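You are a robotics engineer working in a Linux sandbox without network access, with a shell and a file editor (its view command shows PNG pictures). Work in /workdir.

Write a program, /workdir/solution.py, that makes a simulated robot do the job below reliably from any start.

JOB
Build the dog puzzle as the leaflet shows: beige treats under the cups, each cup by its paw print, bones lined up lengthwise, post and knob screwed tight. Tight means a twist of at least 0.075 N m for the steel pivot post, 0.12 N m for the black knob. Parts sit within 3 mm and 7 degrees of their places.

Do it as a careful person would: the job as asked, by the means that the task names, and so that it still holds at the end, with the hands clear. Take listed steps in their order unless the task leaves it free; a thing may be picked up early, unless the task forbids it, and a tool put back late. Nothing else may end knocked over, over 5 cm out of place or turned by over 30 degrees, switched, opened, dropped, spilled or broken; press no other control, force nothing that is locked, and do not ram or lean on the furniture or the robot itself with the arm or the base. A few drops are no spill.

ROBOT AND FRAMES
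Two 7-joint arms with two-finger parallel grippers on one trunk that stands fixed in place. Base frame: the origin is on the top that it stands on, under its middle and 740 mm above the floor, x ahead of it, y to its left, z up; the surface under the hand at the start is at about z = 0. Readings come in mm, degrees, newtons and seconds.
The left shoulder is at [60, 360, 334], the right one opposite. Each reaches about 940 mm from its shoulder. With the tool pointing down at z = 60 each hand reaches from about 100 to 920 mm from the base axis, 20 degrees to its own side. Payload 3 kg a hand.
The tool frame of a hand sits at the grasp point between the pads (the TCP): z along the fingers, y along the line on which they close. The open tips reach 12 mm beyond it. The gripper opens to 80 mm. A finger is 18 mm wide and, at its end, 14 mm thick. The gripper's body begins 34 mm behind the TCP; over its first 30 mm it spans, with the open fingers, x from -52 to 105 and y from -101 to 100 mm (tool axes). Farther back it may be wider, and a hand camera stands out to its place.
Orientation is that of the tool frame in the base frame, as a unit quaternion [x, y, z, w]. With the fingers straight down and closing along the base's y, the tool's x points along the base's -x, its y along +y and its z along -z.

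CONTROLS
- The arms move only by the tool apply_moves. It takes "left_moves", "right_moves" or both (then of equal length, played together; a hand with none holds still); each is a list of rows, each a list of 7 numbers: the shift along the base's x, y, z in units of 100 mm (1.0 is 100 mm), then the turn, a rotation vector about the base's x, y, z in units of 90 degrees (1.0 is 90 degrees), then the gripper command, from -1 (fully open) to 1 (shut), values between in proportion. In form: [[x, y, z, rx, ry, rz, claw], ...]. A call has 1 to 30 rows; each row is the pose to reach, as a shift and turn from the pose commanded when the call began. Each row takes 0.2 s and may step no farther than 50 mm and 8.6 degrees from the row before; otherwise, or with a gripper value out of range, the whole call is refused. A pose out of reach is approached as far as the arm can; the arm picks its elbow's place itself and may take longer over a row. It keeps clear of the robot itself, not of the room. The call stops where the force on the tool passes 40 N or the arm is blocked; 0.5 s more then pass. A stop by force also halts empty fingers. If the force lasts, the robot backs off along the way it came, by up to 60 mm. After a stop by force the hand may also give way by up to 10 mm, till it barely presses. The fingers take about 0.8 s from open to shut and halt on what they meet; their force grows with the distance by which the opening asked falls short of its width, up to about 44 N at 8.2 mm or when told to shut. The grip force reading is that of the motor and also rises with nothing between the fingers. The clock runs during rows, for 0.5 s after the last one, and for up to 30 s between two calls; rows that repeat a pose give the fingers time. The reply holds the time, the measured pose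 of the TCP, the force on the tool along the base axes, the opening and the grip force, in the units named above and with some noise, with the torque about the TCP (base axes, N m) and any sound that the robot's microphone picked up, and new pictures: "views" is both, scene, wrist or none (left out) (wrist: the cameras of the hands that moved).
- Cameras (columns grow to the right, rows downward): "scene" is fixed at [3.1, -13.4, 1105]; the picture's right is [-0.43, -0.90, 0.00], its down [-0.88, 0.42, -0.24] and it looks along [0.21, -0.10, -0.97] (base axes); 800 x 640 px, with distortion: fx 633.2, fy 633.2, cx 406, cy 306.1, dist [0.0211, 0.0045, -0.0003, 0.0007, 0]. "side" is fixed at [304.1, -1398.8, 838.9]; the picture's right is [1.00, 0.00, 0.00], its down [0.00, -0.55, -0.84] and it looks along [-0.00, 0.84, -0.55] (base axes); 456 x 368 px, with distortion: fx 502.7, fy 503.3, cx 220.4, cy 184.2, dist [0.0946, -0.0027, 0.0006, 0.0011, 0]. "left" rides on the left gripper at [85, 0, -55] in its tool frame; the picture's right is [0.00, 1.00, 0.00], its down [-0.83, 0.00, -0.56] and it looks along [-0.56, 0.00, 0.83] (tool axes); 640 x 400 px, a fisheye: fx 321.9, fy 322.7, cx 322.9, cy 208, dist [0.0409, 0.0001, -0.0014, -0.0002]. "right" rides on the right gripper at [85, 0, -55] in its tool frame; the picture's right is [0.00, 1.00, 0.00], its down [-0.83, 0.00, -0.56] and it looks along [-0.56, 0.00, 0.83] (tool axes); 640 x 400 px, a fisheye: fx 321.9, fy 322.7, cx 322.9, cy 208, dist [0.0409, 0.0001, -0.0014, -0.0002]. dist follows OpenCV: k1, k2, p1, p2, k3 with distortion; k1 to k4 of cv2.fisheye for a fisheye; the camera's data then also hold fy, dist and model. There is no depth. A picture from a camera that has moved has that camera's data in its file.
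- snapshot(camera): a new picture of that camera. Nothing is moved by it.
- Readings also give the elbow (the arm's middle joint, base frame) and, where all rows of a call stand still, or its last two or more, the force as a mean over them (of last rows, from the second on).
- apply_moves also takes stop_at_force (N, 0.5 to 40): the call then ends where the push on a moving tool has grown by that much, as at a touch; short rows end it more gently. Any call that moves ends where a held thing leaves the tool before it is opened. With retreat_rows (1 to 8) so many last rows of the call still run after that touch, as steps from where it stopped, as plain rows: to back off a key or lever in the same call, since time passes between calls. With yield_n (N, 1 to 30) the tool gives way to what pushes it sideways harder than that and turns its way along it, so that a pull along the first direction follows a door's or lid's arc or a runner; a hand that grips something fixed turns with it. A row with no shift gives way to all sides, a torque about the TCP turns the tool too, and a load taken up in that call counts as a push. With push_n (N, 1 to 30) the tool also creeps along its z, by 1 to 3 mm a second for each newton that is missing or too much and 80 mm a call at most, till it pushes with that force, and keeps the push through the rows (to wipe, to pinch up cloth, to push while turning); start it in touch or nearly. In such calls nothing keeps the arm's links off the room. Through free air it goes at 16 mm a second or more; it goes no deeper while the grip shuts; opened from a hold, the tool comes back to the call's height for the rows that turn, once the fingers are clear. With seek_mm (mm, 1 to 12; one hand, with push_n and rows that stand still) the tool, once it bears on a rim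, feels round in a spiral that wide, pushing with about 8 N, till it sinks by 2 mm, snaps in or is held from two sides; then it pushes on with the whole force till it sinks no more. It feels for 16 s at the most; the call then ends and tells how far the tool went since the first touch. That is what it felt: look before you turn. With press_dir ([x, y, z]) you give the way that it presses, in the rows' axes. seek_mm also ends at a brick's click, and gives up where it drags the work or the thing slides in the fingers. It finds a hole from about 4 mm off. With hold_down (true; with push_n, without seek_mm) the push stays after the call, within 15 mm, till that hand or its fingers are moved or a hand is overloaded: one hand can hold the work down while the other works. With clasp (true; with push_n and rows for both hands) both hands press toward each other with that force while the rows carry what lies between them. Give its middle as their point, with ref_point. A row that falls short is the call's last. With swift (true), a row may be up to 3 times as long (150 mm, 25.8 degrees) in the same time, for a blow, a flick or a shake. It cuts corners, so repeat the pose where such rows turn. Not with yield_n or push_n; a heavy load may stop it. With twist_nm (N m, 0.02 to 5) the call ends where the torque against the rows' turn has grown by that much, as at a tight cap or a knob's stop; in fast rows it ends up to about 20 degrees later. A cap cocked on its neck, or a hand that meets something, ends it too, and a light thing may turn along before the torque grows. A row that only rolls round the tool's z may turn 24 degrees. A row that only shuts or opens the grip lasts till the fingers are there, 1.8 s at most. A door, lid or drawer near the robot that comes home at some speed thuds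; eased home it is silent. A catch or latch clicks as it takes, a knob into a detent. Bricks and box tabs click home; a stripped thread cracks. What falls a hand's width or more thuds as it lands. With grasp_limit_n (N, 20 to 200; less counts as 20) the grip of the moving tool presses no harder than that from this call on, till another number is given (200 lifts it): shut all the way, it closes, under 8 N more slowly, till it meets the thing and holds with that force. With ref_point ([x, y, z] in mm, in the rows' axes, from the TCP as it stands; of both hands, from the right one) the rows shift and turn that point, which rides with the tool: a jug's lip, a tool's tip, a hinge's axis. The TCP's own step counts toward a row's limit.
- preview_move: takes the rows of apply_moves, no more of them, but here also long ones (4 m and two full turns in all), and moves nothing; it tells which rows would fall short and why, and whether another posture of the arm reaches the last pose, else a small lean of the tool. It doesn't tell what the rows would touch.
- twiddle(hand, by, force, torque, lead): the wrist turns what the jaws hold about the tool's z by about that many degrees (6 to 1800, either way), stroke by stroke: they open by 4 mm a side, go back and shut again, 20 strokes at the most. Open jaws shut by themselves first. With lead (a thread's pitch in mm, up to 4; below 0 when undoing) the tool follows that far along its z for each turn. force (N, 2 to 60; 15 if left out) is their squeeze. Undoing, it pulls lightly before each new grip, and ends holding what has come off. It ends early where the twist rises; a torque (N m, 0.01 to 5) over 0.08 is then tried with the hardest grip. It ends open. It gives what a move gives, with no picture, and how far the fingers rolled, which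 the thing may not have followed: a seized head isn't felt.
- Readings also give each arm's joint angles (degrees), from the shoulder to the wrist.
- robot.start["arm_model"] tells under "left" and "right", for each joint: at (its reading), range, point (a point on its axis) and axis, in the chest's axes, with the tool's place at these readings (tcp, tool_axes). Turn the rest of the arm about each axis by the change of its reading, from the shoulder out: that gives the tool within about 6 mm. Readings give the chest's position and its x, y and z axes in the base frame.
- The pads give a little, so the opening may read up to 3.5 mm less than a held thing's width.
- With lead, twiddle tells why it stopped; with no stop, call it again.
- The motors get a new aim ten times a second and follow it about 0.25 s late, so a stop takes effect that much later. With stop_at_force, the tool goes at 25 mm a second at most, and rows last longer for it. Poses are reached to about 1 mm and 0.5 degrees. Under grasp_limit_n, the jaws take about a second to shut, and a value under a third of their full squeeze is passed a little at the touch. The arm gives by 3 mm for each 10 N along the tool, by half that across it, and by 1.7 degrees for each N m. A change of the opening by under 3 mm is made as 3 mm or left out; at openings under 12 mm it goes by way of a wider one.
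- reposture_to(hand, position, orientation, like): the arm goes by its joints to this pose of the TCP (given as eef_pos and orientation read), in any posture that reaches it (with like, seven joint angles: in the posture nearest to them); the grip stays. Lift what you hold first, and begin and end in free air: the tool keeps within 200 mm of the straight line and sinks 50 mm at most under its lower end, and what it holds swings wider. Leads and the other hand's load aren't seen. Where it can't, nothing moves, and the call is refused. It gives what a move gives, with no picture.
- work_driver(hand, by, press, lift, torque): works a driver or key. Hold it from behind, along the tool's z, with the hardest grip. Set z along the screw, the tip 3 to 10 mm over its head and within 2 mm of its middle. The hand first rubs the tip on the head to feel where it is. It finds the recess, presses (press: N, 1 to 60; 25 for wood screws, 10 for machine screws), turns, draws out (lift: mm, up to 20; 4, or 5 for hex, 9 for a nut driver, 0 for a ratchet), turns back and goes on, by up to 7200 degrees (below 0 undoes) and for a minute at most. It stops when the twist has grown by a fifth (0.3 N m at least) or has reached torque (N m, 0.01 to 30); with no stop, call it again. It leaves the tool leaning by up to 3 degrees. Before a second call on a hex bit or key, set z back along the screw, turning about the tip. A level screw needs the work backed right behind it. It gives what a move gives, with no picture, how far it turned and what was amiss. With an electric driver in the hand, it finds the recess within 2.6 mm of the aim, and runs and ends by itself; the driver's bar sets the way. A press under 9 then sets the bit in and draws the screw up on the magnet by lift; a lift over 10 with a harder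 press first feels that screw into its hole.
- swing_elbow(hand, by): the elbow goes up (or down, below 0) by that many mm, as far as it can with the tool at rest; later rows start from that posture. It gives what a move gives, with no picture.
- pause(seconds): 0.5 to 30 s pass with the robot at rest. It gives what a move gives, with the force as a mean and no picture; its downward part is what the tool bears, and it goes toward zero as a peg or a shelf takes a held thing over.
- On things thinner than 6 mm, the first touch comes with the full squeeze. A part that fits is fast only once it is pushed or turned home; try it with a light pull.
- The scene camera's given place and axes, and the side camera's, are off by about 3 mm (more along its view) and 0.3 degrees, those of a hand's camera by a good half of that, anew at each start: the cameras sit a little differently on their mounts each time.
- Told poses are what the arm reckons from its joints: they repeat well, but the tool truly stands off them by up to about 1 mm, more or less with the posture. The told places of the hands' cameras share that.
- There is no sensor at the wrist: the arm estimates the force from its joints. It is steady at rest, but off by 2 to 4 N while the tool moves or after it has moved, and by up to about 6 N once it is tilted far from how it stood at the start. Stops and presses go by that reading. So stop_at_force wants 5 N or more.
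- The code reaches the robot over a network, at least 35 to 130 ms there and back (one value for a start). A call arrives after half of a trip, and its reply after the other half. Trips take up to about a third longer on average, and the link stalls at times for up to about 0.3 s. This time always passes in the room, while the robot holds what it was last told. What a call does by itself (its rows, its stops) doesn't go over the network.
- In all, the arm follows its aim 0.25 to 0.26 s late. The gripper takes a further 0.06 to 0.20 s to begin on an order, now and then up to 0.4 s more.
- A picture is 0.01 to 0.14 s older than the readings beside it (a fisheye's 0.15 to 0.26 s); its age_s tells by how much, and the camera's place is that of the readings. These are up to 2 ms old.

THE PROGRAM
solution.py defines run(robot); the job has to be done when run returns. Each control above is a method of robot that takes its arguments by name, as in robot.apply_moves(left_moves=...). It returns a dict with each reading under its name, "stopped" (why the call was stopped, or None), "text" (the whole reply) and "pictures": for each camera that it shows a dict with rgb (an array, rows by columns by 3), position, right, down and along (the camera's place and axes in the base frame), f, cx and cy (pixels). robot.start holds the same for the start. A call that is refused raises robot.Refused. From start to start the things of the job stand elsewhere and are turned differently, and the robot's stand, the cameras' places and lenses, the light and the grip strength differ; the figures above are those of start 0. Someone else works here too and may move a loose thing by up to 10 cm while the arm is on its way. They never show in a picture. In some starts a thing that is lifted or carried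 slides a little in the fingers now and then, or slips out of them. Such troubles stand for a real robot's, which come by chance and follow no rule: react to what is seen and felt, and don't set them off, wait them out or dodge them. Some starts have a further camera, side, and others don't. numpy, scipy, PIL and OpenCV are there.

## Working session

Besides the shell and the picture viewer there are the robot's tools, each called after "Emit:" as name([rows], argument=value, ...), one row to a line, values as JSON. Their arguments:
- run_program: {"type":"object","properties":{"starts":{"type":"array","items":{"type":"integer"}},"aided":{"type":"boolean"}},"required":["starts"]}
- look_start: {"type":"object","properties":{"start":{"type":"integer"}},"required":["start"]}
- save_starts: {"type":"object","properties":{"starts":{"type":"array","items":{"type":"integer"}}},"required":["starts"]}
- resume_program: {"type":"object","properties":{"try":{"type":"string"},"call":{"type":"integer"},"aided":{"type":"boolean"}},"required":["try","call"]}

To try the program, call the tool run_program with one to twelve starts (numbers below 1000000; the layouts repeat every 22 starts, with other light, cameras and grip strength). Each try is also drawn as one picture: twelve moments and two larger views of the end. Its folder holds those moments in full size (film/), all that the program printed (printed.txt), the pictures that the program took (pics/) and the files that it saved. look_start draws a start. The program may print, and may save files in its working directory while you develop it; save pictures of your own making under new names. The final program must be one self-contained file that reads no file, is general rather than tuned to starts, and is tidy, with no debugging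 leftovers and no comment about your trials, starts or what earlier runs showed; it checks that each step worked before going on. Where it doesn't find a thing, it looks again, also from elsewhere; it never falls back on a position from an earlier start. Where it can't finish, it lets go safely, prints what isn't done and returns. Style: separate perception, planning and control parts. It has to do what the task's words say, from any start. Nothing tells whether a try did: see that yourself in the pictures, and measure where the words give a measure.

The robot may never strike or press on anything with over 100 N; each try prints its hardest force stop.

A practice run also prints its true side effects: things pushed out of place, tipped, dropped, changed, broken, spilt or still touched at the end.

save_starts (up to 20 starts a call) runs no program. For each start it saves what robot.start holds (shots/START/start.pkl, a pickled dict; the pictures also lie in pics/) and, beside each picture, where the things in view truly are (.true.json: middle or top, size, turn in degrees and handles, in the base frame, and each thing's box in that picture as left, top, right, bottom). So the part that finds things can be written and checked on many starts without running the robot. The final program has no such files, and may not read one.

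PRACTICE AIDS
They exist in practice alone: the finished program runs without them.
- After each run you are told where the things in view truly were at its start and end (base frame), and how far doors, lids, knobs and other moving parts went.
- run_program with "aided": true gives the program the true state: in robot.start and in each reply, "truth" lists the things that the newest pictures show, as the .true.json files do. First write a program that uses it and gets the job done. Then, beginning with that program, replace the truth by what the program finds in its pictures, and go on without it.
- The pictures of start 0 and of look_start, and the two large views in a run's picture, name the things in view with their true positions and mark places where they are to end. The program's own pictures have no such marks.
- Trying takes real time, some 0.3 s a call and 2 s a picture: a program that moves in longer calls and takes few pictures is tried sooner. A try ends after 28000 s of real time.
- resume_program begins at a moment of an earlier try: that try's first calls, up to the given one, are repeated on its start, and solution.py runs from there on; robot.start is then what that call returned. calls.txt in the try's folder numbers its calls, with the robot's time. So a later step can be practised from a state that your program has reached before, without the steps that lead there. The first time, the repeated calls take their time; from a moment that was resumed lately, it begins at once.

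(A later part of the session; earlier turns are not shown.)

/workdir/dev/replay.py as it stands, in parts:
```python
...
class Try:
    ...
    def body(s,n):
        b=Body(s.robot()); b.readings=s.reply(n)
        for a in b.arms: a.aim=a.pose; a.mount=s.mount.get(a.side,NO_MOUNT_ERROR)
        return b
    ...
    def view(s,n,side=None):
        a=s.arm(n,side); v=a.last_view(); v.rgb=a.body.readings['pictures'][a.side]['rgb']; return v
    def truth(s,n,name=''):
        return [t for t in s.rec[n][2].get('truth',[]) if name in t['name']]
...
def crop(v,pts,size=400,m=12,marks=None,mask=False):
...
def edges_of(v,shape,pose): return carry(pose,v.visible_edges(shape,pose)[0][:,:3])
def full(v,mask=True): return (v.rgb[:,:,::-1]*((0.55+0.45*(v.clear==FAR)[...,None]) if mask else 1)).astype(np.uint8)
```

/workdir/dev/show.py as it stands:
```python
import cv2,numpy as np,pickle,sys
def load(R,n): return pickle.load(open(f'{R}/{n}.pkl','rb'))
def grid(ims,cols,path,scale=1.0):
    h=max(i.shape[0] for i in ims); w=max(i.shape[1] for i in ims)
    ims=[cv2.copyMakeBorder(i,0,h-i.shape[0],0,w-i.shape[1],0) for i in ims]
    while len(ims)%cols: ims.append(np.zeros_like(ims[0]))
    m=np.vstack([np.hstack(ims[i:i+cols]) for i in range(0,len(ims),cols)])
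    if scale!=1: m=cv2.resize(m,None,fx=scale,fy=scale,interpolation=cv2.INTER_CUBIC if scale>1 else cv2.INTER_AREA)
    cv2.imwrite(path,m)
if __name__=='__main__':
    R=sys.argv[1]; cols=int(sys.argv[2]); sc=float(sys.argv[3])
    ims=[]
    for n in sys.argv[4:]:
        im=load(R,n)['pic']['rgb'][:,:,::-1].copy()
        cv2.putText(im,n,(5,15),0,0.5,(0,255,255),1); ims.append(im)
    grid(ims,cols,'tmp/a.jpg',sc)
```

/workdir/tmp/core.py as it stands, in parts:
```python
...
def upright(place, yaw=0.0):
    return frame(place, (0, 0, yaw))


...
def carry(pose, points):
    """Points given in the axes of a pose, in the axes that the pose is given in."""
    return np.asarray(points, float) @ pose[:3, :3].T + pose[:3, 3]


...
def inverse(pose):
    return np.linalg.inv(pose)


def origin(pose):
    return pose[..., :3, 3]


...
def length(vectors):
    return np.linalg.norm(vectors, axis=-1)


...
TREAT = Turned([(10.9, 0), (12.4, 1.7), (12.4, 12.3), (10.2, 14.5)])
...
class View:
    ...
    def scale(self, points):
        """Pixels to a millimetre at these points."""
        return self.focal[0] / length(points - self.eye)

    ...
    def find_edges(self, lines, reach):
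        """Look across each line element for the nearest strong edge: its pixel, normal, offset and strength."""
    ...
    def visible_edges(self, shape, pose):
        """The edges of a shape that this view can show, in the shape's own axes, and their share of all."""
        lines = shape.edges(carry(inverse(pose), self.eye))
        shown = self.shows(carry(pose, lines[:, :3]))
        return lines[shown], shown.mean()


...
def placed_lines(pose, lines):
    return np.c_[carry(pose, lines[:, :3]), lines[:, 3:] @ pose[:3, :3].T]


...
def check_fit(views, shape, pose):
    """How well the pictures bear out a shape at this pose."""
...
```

```bash
cd /workdir && cat dev/harness.py dev/replay.py dev/calls.py dev/sum.py dev/acc.py mk.sh dev/t_plan.py
```

```text
# ---------------- dev harness (not part of the final program) ----------------
import pickle as _pickle, time as _time, traceback as _tb
_LOG = []; _REC = []; _STATE = {'n': 0, 't': 0}
def _fmt(v):
    if isinstance(v, (np.ndarray, list, tuple)):
        try: return '[' + ' '.join(f'{float(x):.1f}' for x in np.ravel(v)) + ']'
        except Exception: return str(v)
    if isinstance(v, (float, np.floating)): return f'{v:.2f}'
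    return str(v)
def note(*a):
    _LOG.append(f"#{_STATE['n']} t{_STATE['t']:.0f} " + ' '.join(_fmt(v) for v in a))
class _Rec:
    def __init__(s, r): s._r = r; s.start = r.start; s.Refused = r.Refused; _REC.append(('start', None, s._slim(r.start)))
    def _slim(s, rep):
        d = dict(rep); d['pictures'] = {c: {k: v for k, v in p.items() if k != 'rgb'} for c, p in (rep.get('pictures') or {}).items()}
        return d
    def __getattr__(s, name):
        f = getattr(s._r, name)
        def g(**kw):
            _STATE['n'] += 1
            try: rep = f(**kw)
            except s.Refused as e:
                _REC.append((name, kw, str(e))); note('REFUSED', name, str(e)[:200]); raise
            _STATE['t'] = rep.get('time_s', _STATE['t']); _REC.append((name, kw, s._slim(rep)))
            if name == 'preview_move' and 'every row' not in rep['text']: note('   pv:', rep['text'][:230])
            if name == 'apply_moves' and rep.get('stopped') and 'stop_at_force' not in kw: note('   stopped:', rep['stopped'])
            if 'left the tool' in str(rep.get('stopped')):
                side = kw.get('hand') or ('left' if 'left_moves' in kw else 'right')
                note('SLIP', name, side, rep[side + '_eef_pos'], 'from', [r for _, _, r in _REC[:-1] if isinstance(r, dict) and 'time_s' in r and side + '_eef_pos' in r][-1][side + '_eef_pos'], 'w', rep[side + '_gripper_width'])
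            for t in rep.get('truth') or []:
                key = (t['name'], tuple(np.round(np.array(t['centre']) / 10)))
                if t.get('tilt', 0) > 12 and key not in _TILTED and t['centre'][2] < 70: _TILTED.add(key); note('TILTED', t['name'], t['centre'], t['tilt'], t['yaw'])
            return rep
        return g
_TILTED = set()
_KINDS = {k.name: k for k in (*LOOSE_KINDS, POST, BOARD)}
_CHECK = []
def _plain(v):
    if isinstance(v, Part): return ('PART', {k: _plain(x) for k, x in vars(v).items()})
    if isinstance(v, Kind): return ('KIND', v.name)
    if isinstance(v, list): return [_plain(x) for x in v]
    return v.copy() if isinstance(v, np.ndarray) else v
def _rich(v):
    if isinstance(v, tuple) and len(v) == 2 and isinstance(v[0], str):
        return _KINDS[v[1]] if v[0] == 'KIND' else Part(**{k: _rich(x) for k, x in v[1].items()})
    return [_rich(x) for x in v] if isinstance(v, list) else v
def _restore(b, c):
    b.world = World(np.eye(4), 0, None); vars(b.world).update({k: _rich(v) for k, v in c['world'].items()}); b.cups = _rich(c['cups']); b.planner = Planner(b.world, b.arms)
    for a, d in zip(b.arms, c['arms']): vars(a).update(d)
_fit = Builder.fit; _STATE['step'] = 0; _STATE['from'] = 0; _STATE['to'] = 99
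def _fit_saved(self, seat):
    k = _STATE['step']; _STATE['step'] += 1
    if not _STATE['from'] <= k <= _STATE['to']: return
    _CHECK.append(dict(step=k, call=_STATE['n'], world={a: _plain(v) for a, v in vars(self.world).items()}, cups=_plain(list(self.cups)),
                       arms=[{a: getattr(arm, a) for a in ('aim', 'opening', 'mount', 'cast')} for arm in self.arms], start=_STATE['start']))
    note('STEP', k, seat.kind.name)
    try: return _fit(self, seat)
    except Setback as e:
        if seat.kind.shape not in (TREAT, CUP) or self.load: raise
        note('FAILED', e)
Builder.fit = _fit_saved
def _run(robot):
    _STATE['start'] = _REC[0][2]
    if RESUME:
        c = [c for c in _pickle.load(open(f'/workdir/runs/{RESUME[0]}/check.pkl', 'rb')) if c['step'] == RESUME[1]][0]
        now = robot.start; robot.start = _STATE['start'] = c['start']; _STATE['from'] = RESUME[1]; _STATE['to'] = (RESUME + (99,))[2]
        _REC[0] = ('start', None, dict(c['start'], pictures=_REC[0][2]['pictures'])); _REC.extend([('skipped', None, {})] * c['call']); _STATE['n'] = c['call']
        def survey(self):
            self.body.readings = now; _restore(self, c)
            for a in self.arms: note('calib', a.side, a.mount)
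        Builder.survey = survey
    _run0(robot)
_run0 = run
def run(robot):
    t0 = _time.time(); c0 = _time.process_time()
    import builtins
    def _print(*a): note('PRINT', *a); builtins.print(*a)
    globals()['print'] = _print
    try: _run(_Rec(robot))
    except Exception:
        note('CRASH', _tb.format_exc()); builtins.print('CRASH', _tb.format_exc()[-400:])
    note('END real', _time.time() - t0, 'cpu', _time.process_time() - c0)
    open('log.txt', 'w').write('\n'.join(_LOG) + '\n'); _pickle.dump(_REC, open('rec.pkl', 'wb')); _pickle.dump(_CHECK, open('check.pkl', 'wb'))

"""Offline access to a try: rec(R)[n] = (name, kwargs, reply) of call n; view(R,n,side) builds a View."""
import sys,glob,pickle,os,re; sys.path.insert(0,'/workdir/dev'); sys.path.insert(0,'/workdir')
import numpy as np, cv2
src=open('/workdir/tmp/core.py').read()
def note(*a): print(*[np.round(v,2) if isinstance(v,(np.ndarray,float)) else v for v in a])
exec(src)
from show import grid
np.set_printoptions(precision=2,suppress=True,linewidth=190)
class Try:
    def __init__(s,R):
        s.R=glob.glob(f'/workdir/runs/{R}*')[0]; s.rec=pickle.load(open(s.R+'/rec.pkl','rb')); s.log=open(s.R+'/log.txt').read().split('\n')
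        s.files={}; cnt={}
        fs={c:sorted(glob.glob(f'{s.R}/pics/*_{c}.png'),key=lambda f:int(os.path.basename(f).split('_')[0])) for c in('left','right','scene','side')}
        for n,(name,kw,rep) in enumerate(s.rec):
            if isinstance(rep,dict):
                for c in rep.get('pictures',{}):
                    k=cnt.get(c,0); cnt[c]=k+1
                    if k<len(fs[c]): s.files[n,c]=fs[c][k]
        s.mount={}; s.cast={}
        for l in s.log:
            m=re.search(r'calib (\w+) \[([^\]]*)\]',l)
            if m: s.mount[m[1]]=np.array(m[2].split(),float)
    def reply(s,n):
        rep=dict(s.rec[n][2]); rep['pictures']={c:dict(p,rgb=cv2.imread(s.files[n,c])[:,:,::-1].copy()) for c,p in rep.get('pictures',{}).items()}
        return rep
    def robot(s):
        class Rb: start=s.rec[0][2]; Refused=KeyError
        return Rb
    def body(s,n):
        b=Body(s.robot()); b.readings=s.reply(n)
        for a in b.arms: a.aim=a.pose; a.mount=s.mount.get(a.side,NO_MOUNT_ERROR)
        return b
    def arm(s,n,side=None):
        b=s.body(n); side=side or [c for c in b.readings['pictures'] if c in('left','right')][0]
        a=b.arms[side=='right']
        if side not in s.cast:
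            k=min(k for k,c in s.files if c==side and k>0); a0=s.body(k).arms[side=='right']; s.cast[side]=a0.last_view().cast
        a.cast=s.cast[side]; return a
    def view(s,n,side=None):
        a=s.arm(n,side); v=a.last_view(); v.rgb=a.body.readings['pictures'][a.side]['rgb']; return v
    def truth(s,n,name=''):
        return [t for t in s.rec[n][2].get('truth',[]) if name in t['name']]
    def calls(s,pat): return [int(l.split()[0][1:]) for l in s.log if re.search(pat,l) and l.startswith('#')]
def crop(v,pts,size=400,m=12,marks=None,mask=False):
    uv=v.project(pts); uv=np.clip(uv,0,(639,399))
    lo=np.maximum(uv.min(0).astype(int)-m,0); hi=uv.max(0).astype(int)+m
    S=size/max(hi-lo); rgb=v.rgb.astype(np.float32)
    if mask: rgb=rgb*(0.6+0.4*(v.clear==FAR)[...,None])
    im=cv2.resize(rgb[lo[1]:hi[1],lo[0]:hi[0],::-1],None,fx=S,fy=S,interpolation=cv2.INTER_CUBIC)
    im=np.clip(im*min(3,235/np.percentile(im,99.5)),0,255).astype(np.uint8)
    for k,mk in enumerate(marks or []):
        for p in (v.project(mk)-lo+.5)*S-.5: cv2.circle(im,(int(round(p[0])),int(round(p[1]))),1,[(255,0,255),(0,255,0),(255,255,0)][k],-1)
    return im
def edges_of(v,shape,pose): return carry(pose,v.visible_edges(shape,pose)[0][:,:3])
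def full(v,mask=True): return (v.rgb[:,:,::-1]*((0.55+0.45*(v.clear==FAR)[...,None]) if mask else 1)).astype(np.uint8)
"""python3 dev/calls.py TRY first last [side]: the calls in short."""
import sys; sys.path.insert(0,'dev')
from replay import *
T=Try(sys.argv[1])
for n in range(int(sys.argv[2]),int(sys.argv[3])+1):
    name,kw,rep=T.rec[n]
    side=kw.get('hand') or ('left' if 'left_moves' in kw else 'right')
    if not isinstance(rep,dict): print(n,'REFUSED',side,np.round(kw['position']),np.round(kw['like'])); continue
    if name=='preview_move': print(n,'pv',rep['text'][:110]); continue
    p=frame(rep[side+'_eef_pos'],Rotation.from_quat(rep[side+'_orientation']).as_rotvec(degrees=True))
    b=[t for t in rep.get('truth') or [] if 'board' in t['name']]
    print(n,name[:5],side[0],origin(p).round(1),f'h{heading(p):.0f} p{pitch_of(p):.0f}',np.round(rep[side+'_joint angles']).astype(int),'w',rep[side+'_gripper_width'],'F',rep[side+'_wrist_force'],(rep.get('stopped') or '')[17:75],re.findall(r'out of reach[^\n]*',rep['text'])[:1] or '',b and (b[0]['centre'][:2],b[0]['yaw']) or '')
"""Short summary of tries: odd lines of the log only."""
import sys,glob,re,os
for R in sys.argv[1:]:
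  for d in sorted(glob.glob(f'/workdir/runs/{R}*')):
    if not os.path.exists(d+'/log.txt'): print('==',d,'no log'); continue
    L=open(d+'/log.txt').read().split('\n'); print('==',os.path.basename(d)); step=''; out=[]
    for l in L:
        w=l.split(); num=lambda t:[float(x) for x in re.findall(r'-?\d+\.\d+',t)]
        if len(w)<3 or not l.startswith('#'): continue
        k=w[2]; v=num(l); odd=False
        if k=='STEP': step=l.split('STEP')[1]; continue
        if k=='calib': odd=len(v)>6 and v[6]<.9
        elif k=='plan': odd=v[3]>25 or 'direct' not in l; l=re.sub(r'Grip\(width=[^,]*, ','(',l).replace('offset','o').replace('pitch','p').replace('side','s').replace('skew','k')
        elif k=='seen': odd=v[3]<.4 or v[4]>5 or 'True' in l
        elif k=='bottom': odd=v[3]<.55
        elif k=='held': odd=max(map(abs,v[:3]))>2.2 or max(map(abs,v[3:6]))>2 or v[6]<.35
        elif k=='base': odd=max(map(abs,v[:3]))>1.8 or abs(v[3])>1 or v[4]<.7
        elif k=='lower': odd=abs(v[0])>2.5
        elif k=='rest': odd=max(map(abs,v[:2]))>2.6 or abs(v[2])>2.8 or abs(v[3])>2 or v[4]<.55
        elif k=='post': odd=v[3]>2.5 or v[-1]<.55
        elif k=='grip': odd=False
        elif k=='twiddle': odd=w[3]=='True'; l=' '.join(w[:5])+' '+str(v[1:4])
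        elif k=='no': odd=False
        else: odd=True
        if odd: out.append(f'{step[:12]:12}|'+l[:170])
    print('\n'.join(out[:int(os.environ.get('N',30))]+(['...']+out[-2:] if len(out)>int(os.environ.get('N',30)) else [])))
"""True offsets of fitted parts at the end of aided tries."""
import sys,glob; sys.path.insert(0,'dev')
from replay import *
for R in sys.argv[1:]:
  for d in sorted(glob.glob(f'/workdir/runs/{R}*')):
    rec=pickle.load(open(d+'/rec.pkl','rb')); last={}
    fr=[r['truth'] for _,_,r in rec if isinstance(r,dict) and r.get('truth')]
    if not fr: continue
    out={}
    for tr in fr:
        g=lambda n:[t for t in tr if n in t['name']]
        P=lambda t:upright(t['centre'],t['yaw'])
        for t in tr:
            c=np.array(t['centre']); n=t['name']
            if c[2]<18 or not g('board'): continue
            B=P(g('board')[0]); l=carry(inverse(B),c)[:2]
            if 'beige' in n and c[2]<35 or 'cup' in n and 40<c[2]<60:
                k=length(WELLS-l).argmin()
                if length(WELLS[k]-l)<12: out[n[:3] if 'beige' in n else 'cup',k]=(length(WELLS[k]-l),c[2],t.get('tilt',0))
            elif 'brown' in n and 50<c[2]<85:
                bn='orange' if c[2]<67 else 'teal'
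                if g(bn) and length(carry(inverse(B),g(bn)[0]['centre'])[:2])<8:
                    l2=carry(inverse(P(g(bn)[0])),c)[:2]; k=length(POCKETS-l2).argmin()
                    if length(POCKETS[k]-l2)<10: out['bro',bn[0]+str(int(l[0]>0))]=(length(POCKETS[k]-l2),c[2],t.get('tilt',0))
            elif 'bone' in n and length(l)<8 and c[2]<100: out['bon',n[0]]=(length(l),c[2],wrapped(t['yaw']-yaw_of(B),180))
    print(os.path.basename(d),' | '.join(k0+' '+' '.join(f'{v[0]:.1f}'+(f'/{v[2]:.0f}' if abs(v[2])>1.5 else '') for k,v in sorted(out.items(),key=str) if k[0]==k0) for k0 in('bei','cup','bro','bon')))
#!/bin/sh
# ./mk.sh [TRY STEP [LAST_STEP]]  (resume from a checkpoint)
cd /workdir && cat src/a_parts.py src/b_see.py src/c_kin.py src/d_plan.py src/e_control.py src/f_job.py > tmp/core.py && cat tmp/core.py dev/harness.py > solution.py
if [ -n "$1" ]; then echo "RESUME = ('$1', $2, ${3:-99})" >> solution.py; grep "STEP $2 " runs/$1/log.txt; else echo "RESUME = None" >> solution.py; fi
python3 -c "import solution" && wc -l tmp/core.py
"""Offline planning over the 22 layouts, from the true places (the untold parts are found in the scene picture or guessed)."""
import sys; sys.path.insert(0,'dev')
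from replay import *
import json,time
KN={k.name.split()[0]:k for k in (BEIGE,BROWN,*CUPS,ORANGE,TEAL,WHITE)}
def layout(s):
    T={}
    for f in glob.glob(f'shots/{s}/pics/*.true.json'):
        for t in json.load(open(f))['things']: T[(t['name'],tuple(t['centre']))]=t
    parts=[]
    for (n,c),t in T.items():
        if 'board' in n: b=upright((c[0],c[1],0),t['yaw'])
        else: parts.append(Part(KN[n.split()[0]],upright((c[0],c[1],0),t['yaw'])))
    return b,parts
def make(s):
    st=pickle.load(open(f'shots/{s}/start.pkl','rb'))
    class Rb: start=st; Refused=KeyError
    B=Builder(Rb); b,parts=layout(s); by=b[1,3]
    foot=np.array([(533,y) for y in np.arange(by-535,by-95,10)]); leaf=np.vstack([lifted(foot+(z*.53,0),z) for z in np.arange(0,275,15)])
    B.world=W=World(b,max(448,by+660),leaf)
    v=B.body.view(st['pictures']['scene']); W.observe(v)
    extra=[p for k in (BLOCK,SPACER,COLLAR,KNOB) for p in W.best(k) if not any(overlap(p,q) for q in parts)]
    W.loose=parts+extra
    r=dict(st)
    for a in B.arms:
        a.aim=PARKED[a.side]; r[a.side+'_joint angles']=a.parked_posture
    B.body.readings=r; B.planner=Planner(W,B.arms)
    return B
if __name__=='__main__':
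  for s in map(int,sys.argv[1:]):
    B=make(s); W=B.world; b=W.board; out=[]; t0=time.time()
    seats=leaflet_steps((CUPS[0],CUPS[3],CUPS[1],CUPS[2]))
    for seat in seats:
        k=seat.kind; nm=k.name[:3]
        if not W.best(k): out.append(nm+':unseen')
        for it in range(3):
            if not W.best(k): break
            tg=Station(k,seat.pose(seat.release,W.built(seat.base).pose),4.0)
            try: e=B.planner.errand(W.best(k),tg)
            except Setback as e: out.append(f'{nm}:FAIL{origin(W.best(k)[0].pose)[:2].round()}'); break
            staged=e.station is not tg; tr=e.transfer
            fl=lambda st:('F' if abs(st.posture[4])>110 else '')+('s' if abs(st.posture[2])>25 else '')
            if tr.cost>20 or staged: out.append(f"{nm}:{tr.arm.side[0]}{tr.grip.pitch}{'o%d'%tr.grip.offset if tr.grip.offset else ''}{'W' if tr.grip.side else ''}{'K' if tr.grip.skew else ''}{fl(tr.pick)}/{fl(tr.place)}c{tr.cost:.0f}"+(f'->{origin(e.station.pose)[:2].round()}' if staged else '')+(f'RAKE {e.part.kind.name} h{heading(tr.place.tool):.0f} {e.slide[:2].round()}' if e.quarry else ''))
            if e.quarry: e.quarry.pose=shifted(e.quarry.pose,e.slide-8*unit(e.slide)); continue
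            W.forget(e.part); W.post_in_block&=k is not POST
            if not staged: break
            W.loose.append(Part(k,e.station.pose))
        W.fitted.append(Part(k,seat.pose(seat.rest,W.built(seat.base).pose)))
    print(s,origin(b.pose)[:2],f'{time.time()-t0:.0f}s',*out,flush=True)
```

```bash
cd /workdir && ls runs/024_start26 runs/024_start26/film; python3 dev/calls.py 024_start26 60 82
```

```text
runs/024_start26:
calls.txt
check.pkl
film
film.png
log.txt
pics
printed.txt
rec.pkl
solution.py

runs/024_start26/film:
00_0s.png
01_37s.png
02_85s.png
03_126s.png
04_161s.png
05_254s.png
06_323s.png
07_453s.png
08_580s.png
09_814s.png
10_964s.png
11_1101s.png
60 repos l [377.7 504.5 302.5] h29 p-22 [-24 -19  -1 141   2  80   4] w 33.7 F [0.2, -0.4, 1.2]   ([257.0, 181.0], 89.0)
61 repos l [149.  477.6  94.2] h60 p-45 [-52  -4  -4 170   3  59   1] w 33.7 F [1.7, 0.2, 1.8]   ([257.0, 181.0], 89.0)
62 apply l [149.  477.6  94.1] h60 p-45 [-52  -4  -4 170   3  59   1] w 38.4 F [1.7, 0.2, 1.8]   ([257.0, 181.0], 89.0)
63 pv every row is in reach
64 apply l [148.9 476.8  37.4] h60 p-45 [-51  11  -4 168   6  46  -1] w 38.4 F [0.2, -0.4, 2.5]   ([257.0, 181.0], 89.0)
65 apply l [148.4 476.3  18.7] h60 p-45 [-54  16  -1 167   6  42  -1] w 38.4 F [1.4, -0.9, 1.7]   ([257.0, 181.0], 89.0)
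66 apply l [148.4 476.3  18.7] h60 p-45 [-54  16  -1 167   6  42  -1] w 22.1 F [1.5, -0.8, 1.7]   ([257.0, 181.0], 89.0)
67 apply l [147.9 476.5  48.9] h60 p-45 [-53   8  -2 169   4  48   0] w 22.1 F [1.3, -0.8, 0.9]   ([257.0, 181.0], 89.0)
68 apply l [147.7 476.4  93.9] h60 p-45 [-53  -5  -3 171   3  59   1] w 22.1 F [1.2, -1.7, 1.1]   ([257.0, 181.0], 89.0)
69 repos l [301.8 301.8 121.6] h30 p-45 [-23   0  23 157  23  66  12] w 22.1 F [1.6, -0.5, 1.3]   ([257.0, 181.0], 89.0)
70 apply l [301.8 302.1 121.6] h30 p-45 [-23   0  23 157  23  66  12] w 22.1 F [1.7, -0.5, 1.3]   ([257.0, 181.0], 89.0)
71 pv every row is in reach
72 apply l [301.4 302.8  50.9] h30 p-45 [-22  15  21 156  20  52  12] w 22.1 F [1.7, 1.2, 0.9]   ([257.0, 181.0], 89.0)
73 apply l [301.4 302.8  42.2] h30 p-45 [-22  17  21 155  20  51  12] w 22.1 F [-0.1, 0.3, 1.3]   ([257.0, 181.0], 89.0)
74 apply l [301.8 302.6  42.5] h30 p-45 [-22  17  21 155  20  51  12] w 23.1 F [1.9, -0.7, 2.3]   ([257.0, 181.0], 89.0)
75 apply l [300.2 302.8  70.4] h30 p-45 [-22  10  22 157  21  56  12] w 23.5 F [0.6, -1.9, -6.0]   ([258.0, 183.0], 90.0)
76 apply l [301.1 303.1 116.9] h30 p-45 [-22   1  22 157  23  65  12] w 33.3 F [1.8, 0.7, 1.5]   ([258.0, 192.0], 92.0)
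77 repos l [400.5 330.3 600. ] h0 p0 [  5 -33   0 111   0 102   5] w 33.3 F [-0.1, 0.1, 1.4]   ([258.0, 192.0], 92.0)
78 repos r [579.4  22.3 453.6] h75 p13 [ 30  14   2  84  17  81 -45] w 33.3 F [-0.7, 0.8, 0.0]   ([258.0, 192.0], 92.0)
79 repos r [423.2 359.4 123.2] h135 p30 [ 58  62  -1  56  36  60 -94] w 33.3 F [1.7, 1.9, 1.1]   ([258.0, 192.0], 92.0)
80 apply r [422.9 359.4 122.9] h135 p30 [ 58  62  -1  56  35  60 -94] w 36.4 F [1.6, 1.8, 0.5]   ([258.0, 192.0], 92.0)
81 pv every row is in reach
82 apply r [424.  359.3  73.7] h135 p30 [ 58  67   0  53  35  58 -96] w 36.4 F [-0.2, 1.1, 0.4]   ([258.0, 192.0], 92.0)
```

```bash
cd /workdir && grep -E "^#(5[89]|6[0-9]|7[0-9]) " runs/024_start26/log.txt; python3 - <<'E'
import sys; sys.path.insert(0,'dev')
from replay import *
T=Try('024_start26')
for n in (62,65,66,70,73,74,75,76):
    a=T.body(n).arms[0] if True else None
    for t in T.truth(n,'beige'):
        c=np.array(t['centre'])
        if length(c-origin(a.pose))<100: print(n,c,t.get('tilt'),carry(inverse(a.pose),c), origin(a.pose))
ims=[full(T.view(n),False) for n in (65,70,76)]
grid(ims,2,'tmp/a.jpg')
E
```

```text
#62 t150 seen [148.2 476.7 0.0] 0.58 0.83 False
#65 t154 bottom [147.8 476.7 1.9] 0.83 1.00 [-11.9 0.7 11.8]
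#66 t156 grip 22.10 16.20
#69 t161 SWING [-24.4 0.1 24.5 -0.2 0.2 -0.0 -0.1] [54.5 4.3 1.3 -13.2 19.8 6.8 11.0] 2.90
#70 t162 held [0.0 0.2 2.4] [-0.1 -0.2 -0.0] 0.68 0.74 22.10
#70 t162 base board [0.2 0.3 -0.1] -0.10 0.86 0.89
#73 t165 lower False 0.41 [0.1 0.3 0.4] [-0.1 0.3 1.3]
#76 t173 rest beige treat [-0.1 -0.0 -0.6] 0.00 0.31 1.00
#76 t173 STEP 3 beige treat
#76 t173 plan yellow cup [423.4 359.5 0.0] right 12.64 135.00 Grip(width=22, pitch=30, offset=0, side=0.0, skew=0.0) [58.2 61.6 -0.8 56.2 35.1 60.0 -94.4] 180.00 [193.7 378.3 2.5]
62 [149. 477.   8.] 0 [-60.39  -0.16  61.37] [149.  477.6  94.1]
65 [149. 477.   8.] 0 [-8.2  -0.15  6.94] [148.4 476.3  18.7]
66 [149. 477.   8.] 0 [-8.2  -0.15  6.94] [148.4 476.3  18.7]
70 [302. 302. 110.] 0 [-8.29 -0.16  8.12] [301.8 302.1 121.6]
73 [302. 303.  31.] 0 [-8.36 -0.1   7.48] [301.4 302.8  42.2]
74 [302. 303.  22.] 0 [-14.78   0.28  14.21] [301.8 302.6  42.5]
75 [301. 303.  49.] 6 [-15.61  -0.37  14.66] [300.2 302.8  70.4]
76 [298. 318.  22.] 0 [-70.45  14.56  63.74] [301.1 303.1 116.9]
```

View /workdir/tmp/a.jpg

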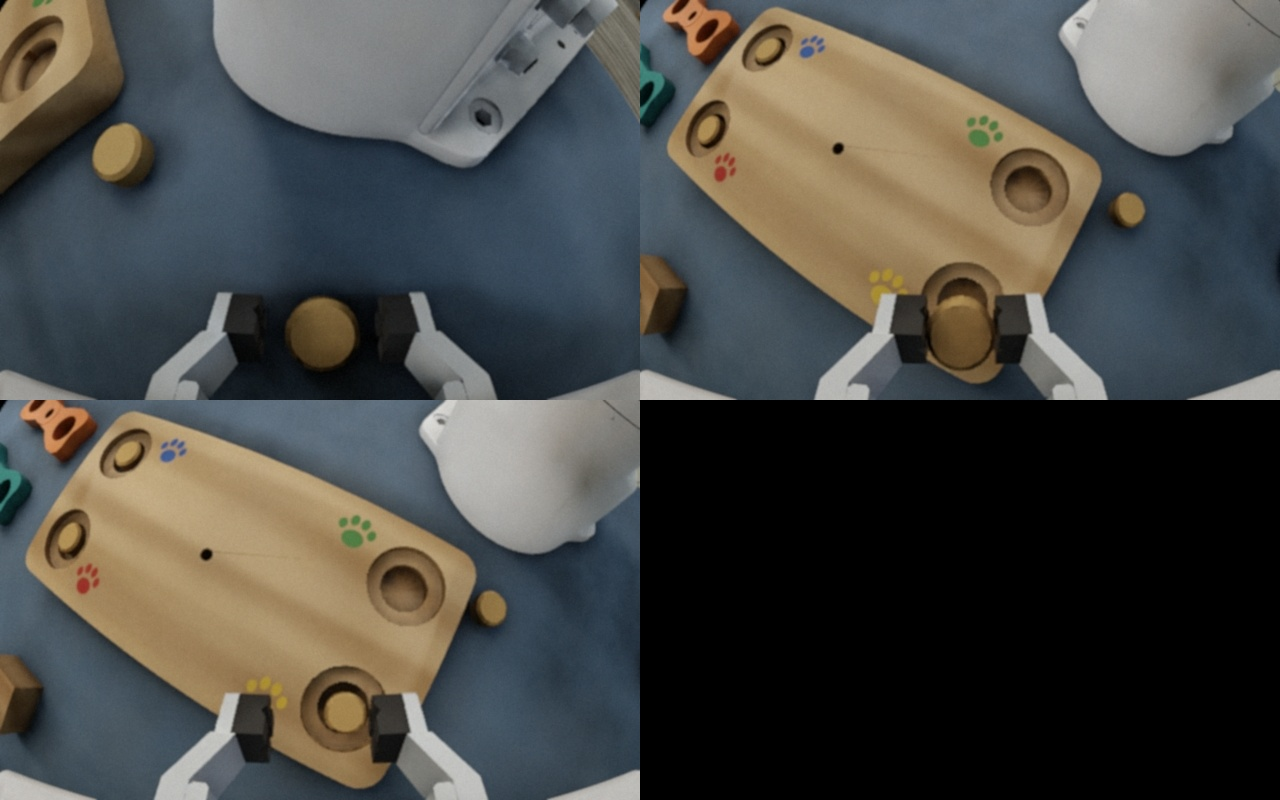

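```bash
cd /workdir && grep -nE "^#(1[3-8][0-9]) " runs/024_start12/log.txt | cut -c1-190 | head -50; python3 dev/calls.py 024_start12 168 183 | cut -c1-200
```

```text
56:#136 t307 held [0.5 0.3 0.0] [-0.1 1.2 -0.0] 0.58 0.87 20.60
57:#141 t314 plan beige treat [183.7 276.6 0.0] right 22.58 180.00 Grip(width=25, pitch=13, offset=-6, side=np.float64(0.0), skew=0.0) [40.9 46.1 39.6 100.7 -20.8 46.9 -93.2] 160.00 direct
58:#143 t323 seen [190.5 270.8 0.0] 0.67 8.95 False
59:#146 t327 bottom [191.0 270.8 0.5] 0.17 1.00 [-1.5 -0.0 17.9]
60:#146 t327 PRINT the beige treat isn't between the fingers
61:#149 t331 plan beige treat [190.9 270.8 0.0] right 14.76 165.00 Grip(width=25, pitch=8, offset=0.0, side=0.0, skew=0.0) [39.7 44.6 40.5 104.6 -28.8 42.9 -71.9] 75.00 direct
62:#151 t338 seen [190.7 271.2 0.0] 0.55 0.48 False
63:#154 t342 bottom [191.2 271.0 0.9] 0.30 1.00 [3.6 -0.5 16.0]
64:#154 t342 PRINT the beige treat isn't between the fingers
65:#157 t346 plan beige treat [190.7 270.9 0.0] right 14.19 165.00 Grip(width=25, pitch=8, offset=0.0, side=0.0, skew=0.0) [39.7 44.6 40.4 104.6 -28.8 42.9 -71.9] 75.00 direct
66:#159 t352 seen [190.5 271.0 0.0] 0.58 0.21 False
67:#162 t356 bottom [191.2 270.9 1.1] 0.31 1.00 [2.8 -0.3 16.4]
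68:#162 t356 PRINT the beige treat isn't between the fingers
69:#165 t360 plan beige treat [190.8 270.8 0.0] right 14.32 165.00 Grip(width=25, pitch=8, offset=0.0, side=0.0, skew=0.0) [39.7 44.6 40.5 104.6 -28.8 42.9 -71.9] 75.00 direct
70:#167 t366 seen [190.6 271.4 0.0] 0.58 0.58 False
71:#170 t370 bottom [191.1 271.1 0.9] 0.30 1.00 [3.1 -0.3 16.2]
72:#170 t370 PRINT the beige treat isn't between the fingers
73:#173 t374 plan beige treat [190.8 270.7 0.0] right 14.33 165.00 Grip(width=25, pitch=8, offset=0.0, side=0.0, skew=0.0) [39.7 44.6 40.5 104.6 -28.8 42.9 -71.9] 75.00 direct
74:#175 t380 seen [190.5 271.1 0.0] 0.60 0.42 False
75:#178 t384 bottom [191.0 270.9 0.8] 0.27 1.00 [2.6 -0.1 16.0]
76:#178 t384 PRINT the beige treat isn't between the fingers
77:#178 t384 FAILED too many setbacks
78:#178 t384 STEP 4 red cup
79:#178 t384 plan red cup [346.0 604.4 0.0] left 14.37 -30.00 Grip(width=22, pitch=-45, offset=0.0, side=0.0, skew=0.0) [-27.4 10.1 1.5 143.0 -41.2 63.3 -24.6] -15.00 direct
80:#182 t395 seen [347.9 604.6 0.0] 0.58 1.89 False
81:#185 t399 bottom [347.7 604.7 0.1] 0.85 0.90 [-33.4 -0.1 34.1]
82:#186 t400 grip 20.70 42.10
168 pv every row is in reach
169 apply r [190.8 271.6  36. ] h165 p8 [ 43  51  36 102 -32  38 -71] w 38.6 F [1.2, 0.4, 0.8]   ([305.0, 190.0], -90.0)
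170 apply r [190.2 271.1  17.4] h165 p8 [ 44  53  35 101 -33  38 -70] w 38.6 F [0.1, -0.6, 0.9]   ([305.0, 190.0], -90.0)
171 apply r [190.1 271.1  17.5] h165 p8 [ 44  53  35 101 -33  38 -70] w 48.6 F [0.1, -0.5, 0.9]   ([305.0, 190.0], -90.0)
172 apply r [190.4 271.  136.9] h165 p8 [ 37  40  44 105 -26  47 -73] w 48.6 F [0.9, 0.3, -1.6]   ([305.0, 190.0], -90.0)
173 apply r [190.4 271.3 137. ] h165 p8 [ 38  40  44 105 -26  47 -73] w 48.6 F [0.9, 0.3, -1.4]   ([305.0, 190.0], -90.0)
174 repos r [190.5 270.9  92.2] h165 p8 [ 40  45  40 104 -29  43 -72] w 48.6 F [1.4, -0.2, -0.9]   ([305.0, 190.0], -90.0)
175 apply r [190.6 270.8  92.1] h165 p8 [ 40  45  40 104 -29  43 -72] w 38.6 F [1.4, -0.1, -0.9]   ([305.0, 190.0], -90.0)
176 pv every row is in reach
177 apply r [191.2 271.2  35.6] h165 p8 [ 43  51  36 102 -32  38 -71] w 38.6 F [-0.3, 0.1, 0.9]   ([305.0, 190.0], -90.0)
178 apply r [190.7 270.9  17.1] h165 p8 [ 44  53  35 102 -33  37 -70] w 38.6 F [0.5, 0.5, 0.3]   ([305.0, 190.0], -90.0)
179 repos r [529.2  -5.4 330.8] h81 p-11 [ 24  10  18 106 -16  70 -33] w 38.6 F [1.9, 1.8, -0.5]   ([338.0, 181.0], -98.0)
180 repos r [ 399.4 -330.5  599.7] h0 p0 [  4 -34   0 111   0 102   5] w 38.6 F [1.0, -0.3, 0.5]   ([338.0, 181.0], -98.0)
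181 repos l [345.6 604.3 123. ] h-30 p-45 [-27  10   1 143 -41  63 -24] w 33.2 F [-2.2, -1.8, 2.9]   ([338.0, 181.0], -98.0)
182 apply l [345.6 604.2 122.9] h-30 p-45 [-27  10   1 143 -41  63 -24] w 36.2 F [-2.7, -1.8, 3.0]   ([338.0, 181.0], -98.0)
183 pv every row is in reach
```

```bash
cd /workdir && python3 - <<'E'
import sys; sys.path.insert(0,'dev')
from replay import *
T=Try('024_start12')
ims=[]
for n in (146,154):
    v=T.view(n); t=[t for t in T.truth(n,'beige') if abs(t['centre'][0]-191)<5][0]
    p=upright((191,271,0))
    ims+= [full(v,False), crop(v,carry(p,TREAT.skin),400,20,[edges_of(v,TREAT,p)])]
    print(v.grain, check_fit([v],TREAT,p))
    lines,_=v.visible_edges(TREAT,p); lines=placed_lines(p,lines); _,_,o,s=v.find_edges(lines,1); print(np.percentile(s,[10,50,90]),np.percentile(abs(o),[10,50,90]), v.scale(origin(p)))
grid(ims,2,'tmp/a.jpg')
E
```

```text
0.023826550666888772 Fit(pose=array([[  1.,   0.,   0., 191.],
       [  0.,   1.,   0., 271.],
       [  0.,   0.,   1.,   0.],
       [  0.,   0.,   0.,   1.]]), support=np.float64(0.19130434782608696), shown=1.0)
[1.54 2.48 6.86] [0.28 1.43 3.49] 2.935121241164673
0.020382021425749172 Fit(pose=array([[  1.,   0.,   0., 191.],
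       [  0.,   1.,   0., 271.],
       [  0.,   0.,   1.,   0.],
       [  0.,   0.,   0.,   1.]]), support=np.float64(0.11504424778761062), shown=1.0)
[ 1.12  1.85 17.31] [0.5  1.64 2.73] 3.0600705827482515
```

View /workdir/tmp/a.jpg

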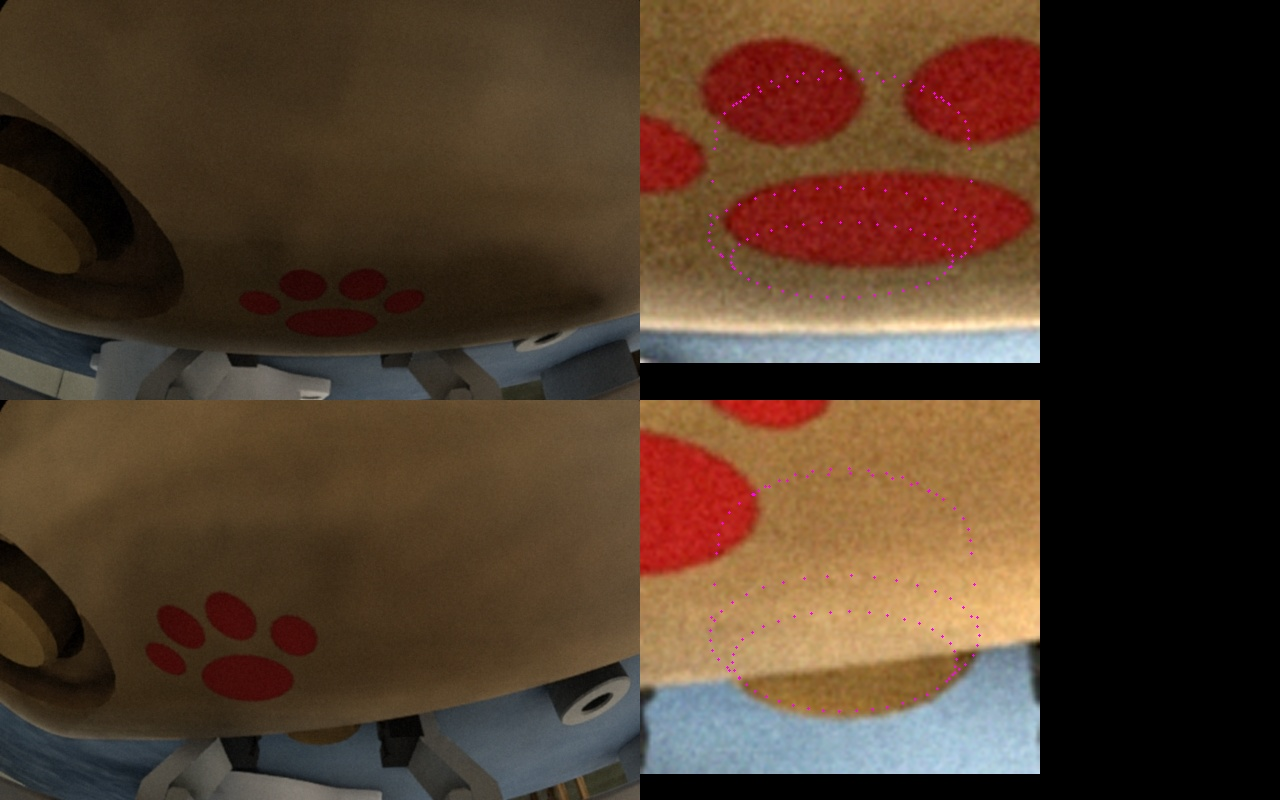

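```bash
cd /workdir && grep -E "^#(7[5-9]|8[0-9]|9[0-9]) " runs/024_start9/log.txt | cut -c1-210 | head -30; python3 dev/calls.py 024_start9 86 94 | cut -c1-200; grep -E "grip|plan orange|PRINT" runs/024_start19/log.txt | cut -c1-200 | tail -22
```

```text
#77 t195 seen [463.3 345.9 0.0] 0.71 1.06 False
#80 t199 bottom [463.3 346.2 -0.1] 0.74 1.00 [23.1 0.5 43.1]
#81 t201 grip 20.70 32.80
#88 t211 held [0.7 0.0 0.0] [-0.1 1.8 0.0] 0.26 0.87 20.70
#88 t211 rake [164.1 387.0 0.0] 0.66 [177.2 388.6 50.9] [32.9 -12.0 0.0]
#92 t215 PRINT the cup doesn't go over the beige treat
#96 t222 held [0.1 -0.3 -0.2] [0.2 0.1 -0.0] 0.34 0.87 20.70
86 repos r [179.4 388.9 176.5] h-180 p36 [  73   59    0   52   34   83 -116] w 20.7 F [5.3, 0.1, 0.6]   ([284.0, 186.0], 96.0)
87 repos r [178.4 388.3 125.9] h180 p36 [  72   63    1   52   34   79 -118] w 20.7 F [1.5, 0.1, -0.6]   ([284.0, 186.0], 96.0)
88 apply r [178.2 388.1 125.4] h180 p36 [  72   63    1   52   34   79 -118] w 20.7 F [2.2, 0.0, 0.0]   ([284.0, 186.0], 96.0)
89 pv every row is in reach
90 apply r [177.9 388.6  73.4] h180 p36 [  74   68   -1   49   37   77 -120] w 20.7 F [0.0, -0.6, 0.1]   ([284.0, 186.0], 96.0)
91 pv every row is in reach
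92 apply r [177.  388.5  66.3] h180 p36 [  74   70   -1   49   36   77 -120] w 20.7 F [0.4, -2.1, 1.1] (right hand): the force on the tool changed by as much as   ([284.0, 186.0], 96.0)
93 apply r [176.8 388.4 185.7] h-180 p36 [  72   58    0   52   34   83 -116] w 20.7 F [0.7, -1.5, -0.8]   ([284.0, 186.0], 96.0)
94 apply r [176.9 388.6 186. ] h180 p36 [  72   58    1   52   34   83 -116] w 20.7 F [1.6, -1.3, -1.2]   ([284.0, 186.0], 96.0)
#167 t298 grip 12.00 36.90
#189 t429 grip 30.40 36.80
#202 t452 plan orange bone [202.7 -478.9 0.0] left 33.81 51.38 Grip(width=58.0, pitch=-38, offset=57.0, side=0.0, skew=0.0) [74.7 58.9 -1.6 68.3 52.3 41.2 88.3] -45.00 [495.0 135.0 0.0]
#204 t461 plan orange bone [200.1 -478.3 0.0] right 36.64 -128.93 Grip(width=58.0, pitch=-45, offset=57.0, side=0.0, skew=0.0) [21.4 60.0 -86.8 166.9 75.1 104.0 -13.0] -45.00 [495.0 135.0 0.0]
#213 t485 grip 51.90 36.90
#213 t485 PRINT the fingers missed the orange bone
#216 t489 plan orange bone [201.8 -479.1 0.0] right 32.03 -128.88 Grip(width=58.0, pitch=-45, offset=57.0, side=0.0, skew=0.0) [21.5 59.5 -86.8 166.8 75.1 103.6 -12.7] -45.00 [495.0 135.0 0.0]
#222 t504 grip 52.10 37.10
#222 t504 PRINT the fingers missed the orange bone
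#225 t508 plan orange bone [202.2 -479.1 0.0] right 30.80 -128.57 Grip(width=58.0, pitch=-45, offset=57.0, side=0.0, skew=0.0) [21.6 59.3 -86.8 166.7 75.0 103.4 -12.7] -45.00 [495.0 135.0 0.0]
#231 t524 grip 51.90 37.20
#231 t524 PRINT the fingers missed the orange bone
#234 t528 plan orange bone [202.7 -479.1 0.0] right 28.95 -127.96 Grip(width=58.0, pitch=-45, offset=57.0, side=0.0, skew=0.0) [21.7 59.1 -86.7 166.4 74.7 103.2 -12.8] -45.00 [495.0 135.0 0.0]
#240 t542 grip 52.10 36.80
#240 t542 PRINT the fingers missed the orange bone
#243 t546 plan orange bone [203.1 -479.6 0.0] right 27.96 -127.73 Grip(width=58.0, pitch=-45, offset=57.0, side=0.0, skew=0.0) [21.7 58.9 -86.7 166.2 74.5 103.0 -12.8] -45.00 [495.0 135.0 0.0]
#249 t560 grip 51.90 37.00
#249 t560 PRINT the fingers missed the orange bone
#252 t564 plan orange bone [203.8 -479.7 0.0] right 27.17 -127.37 Grip(width=58.0, pitch=-45, offset=57.0, side=0.0, skew=0.0) [21.8 58.7 -86.7 166.1 74.4 102.8 -12.7] -45.00 [495.0 135.0 0.0]
#258 t579 grip 52.10 36.90
#258 t579 PRINT the fingers missed the orange bone
#258 t579 PRINT Not done: orange bone, brown treat, brown treat, teal bone, brown treat, brown treat, white bone, collar, knob
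```

```bash
cd /workdir && python3 - <<'E'
import sys; sys.path.insert(0,'dev')
from replay import *
T=Try('024_start9')
for n in (80,81,88,90,92,93,94):
    a=T.body(n).arms[1]
    for t in T.truth(n,''):
        c=np.array(t['centre'])
        if length(c-origin(a.pose))<190 and ('cup' in t['name'] or 'beige' in t['name']) and length(c[:2]-origin(a.pose)[:2])<50: print(n,t['name'],c,t.get('tilt'),t['size'],carry(inverse(a.pose),c), origin(a.pose))
print(T.rec[92][2]['text'])
v=T.view(88)
grid([full(T.view(80),False),full(v,False),full(T.view(94),False)],2,'tmp/a.jpg')
E
```

```text
80 yellow hiding cup [463. 346.  26.] 0 [50.0, 50.0, 51.0] [ 7.88  0.52 21.87] [460.1 340.1  48.3]
81 yellow hiding cup [463. 345.  26.] 0 [50.0, 50.0, 51.0] [ 8.58  0.02 21.36] [460.1 340.1  48.3]
88 beige dog treat [165. 387.   8.] 0 [25.0, 25.0, 15.0] [ 58.33   0.82 102.74] [178.2 388.1 125.4]
88 yellow hiding cup [177. 388. 103.] 12 [50.0, 50.0, 51.0] [12.2   0.05 18.83] [178.2 388.1 125.4]
90 beige dog treat [165. 387.   8.] 0 [25.0, 25.0, 15.0] [28.39  1.73 60.31] [177.9 388.6  73.4]
90 yellow hiding cup [176. 389.  51.] 12 [50.0, 50.0, 51.0] [11.75 -0.36 19.17] [177.9 388.6  73.4]
92 beige dog treat [164. 387.   7.] 0 [25.0, 25.0, 15.0] [24.69  1.62 55.46] [177.  388.5  66.3]
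92 yellow hiding cup [175. 389.  44.] 11 [50.0, 50.0, 51.0] [11.61 -0.46 19.14] [177.  388.5  66.3]
93 beige dog treat [164. 387.   8.] 0 [25.0, 25.0, 15.0] [ 95.05   1.83 150.69] [176.8 388.4 185.7]
93 yellow hiding cup [175. 388. 163.] 12 [50.0, 50.0, 51.0] [12.01  0.46 19.35] [176.8 388.4 185.7]
94 beige dog treat [164. 387.   8.] 0 [25.0, 25.0, 15.0] [ 95.15   1.95 150.99] [176.9 388.6 186. ]
94 yellow hiding cup [175. 389. 164.] 12 [50.0, 50.0, 51.0] [11.51 -0.36 18.84] [176.9 388.6 186. ]
time_s: 214.8
left_eef_pos: [399.8, 330.1, 600.0]
left_orientation: [0.0, 1.0, 0.0, -0.002]
left_wrist_force: [1.6, -0.3, 1.2]
left_torque: [-0.03, 0.29, 0.12]
left_gripper_width: 33.0
left_finger_force: 0.0
left_joint angles: [5.6, -33.1, -0.3, 110.7, -0.2, 102.6, 5.3]
left_elbow: [-43.2, 370.8, 643.9]
right_eef_pos: [177.0, 388.5, 66.3]
right_orientation: [0.95, 0.0, -0.312, -0.001]
right_wrist_force: [0.4, -2.1, 1.1]
right_torque: [0.16, 0.07, 0.04]
right_gripper_width: 20.7
right_finger_force: 31.8
right_joint angles: [73.5, 69.5, -0.8, 48.7, 36.3, 76.9, -120.2]
right_elbow: [154.1, -49.0, 368.1]
right joints allow a turn about the tool's z of: [0.0, -40.0]
chest position: [-0.1, -0.0, 334.1]
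chest axes: [[1.0, 0.0, 0.0], [0.0, 1.0, 0.0], [0.0, 0.0, 1.0]]
stopped in row 6 (right hand): the force on the tool changed by as much as was asked; the commanded pose now lies on the row's line, as far along as the tool got
```

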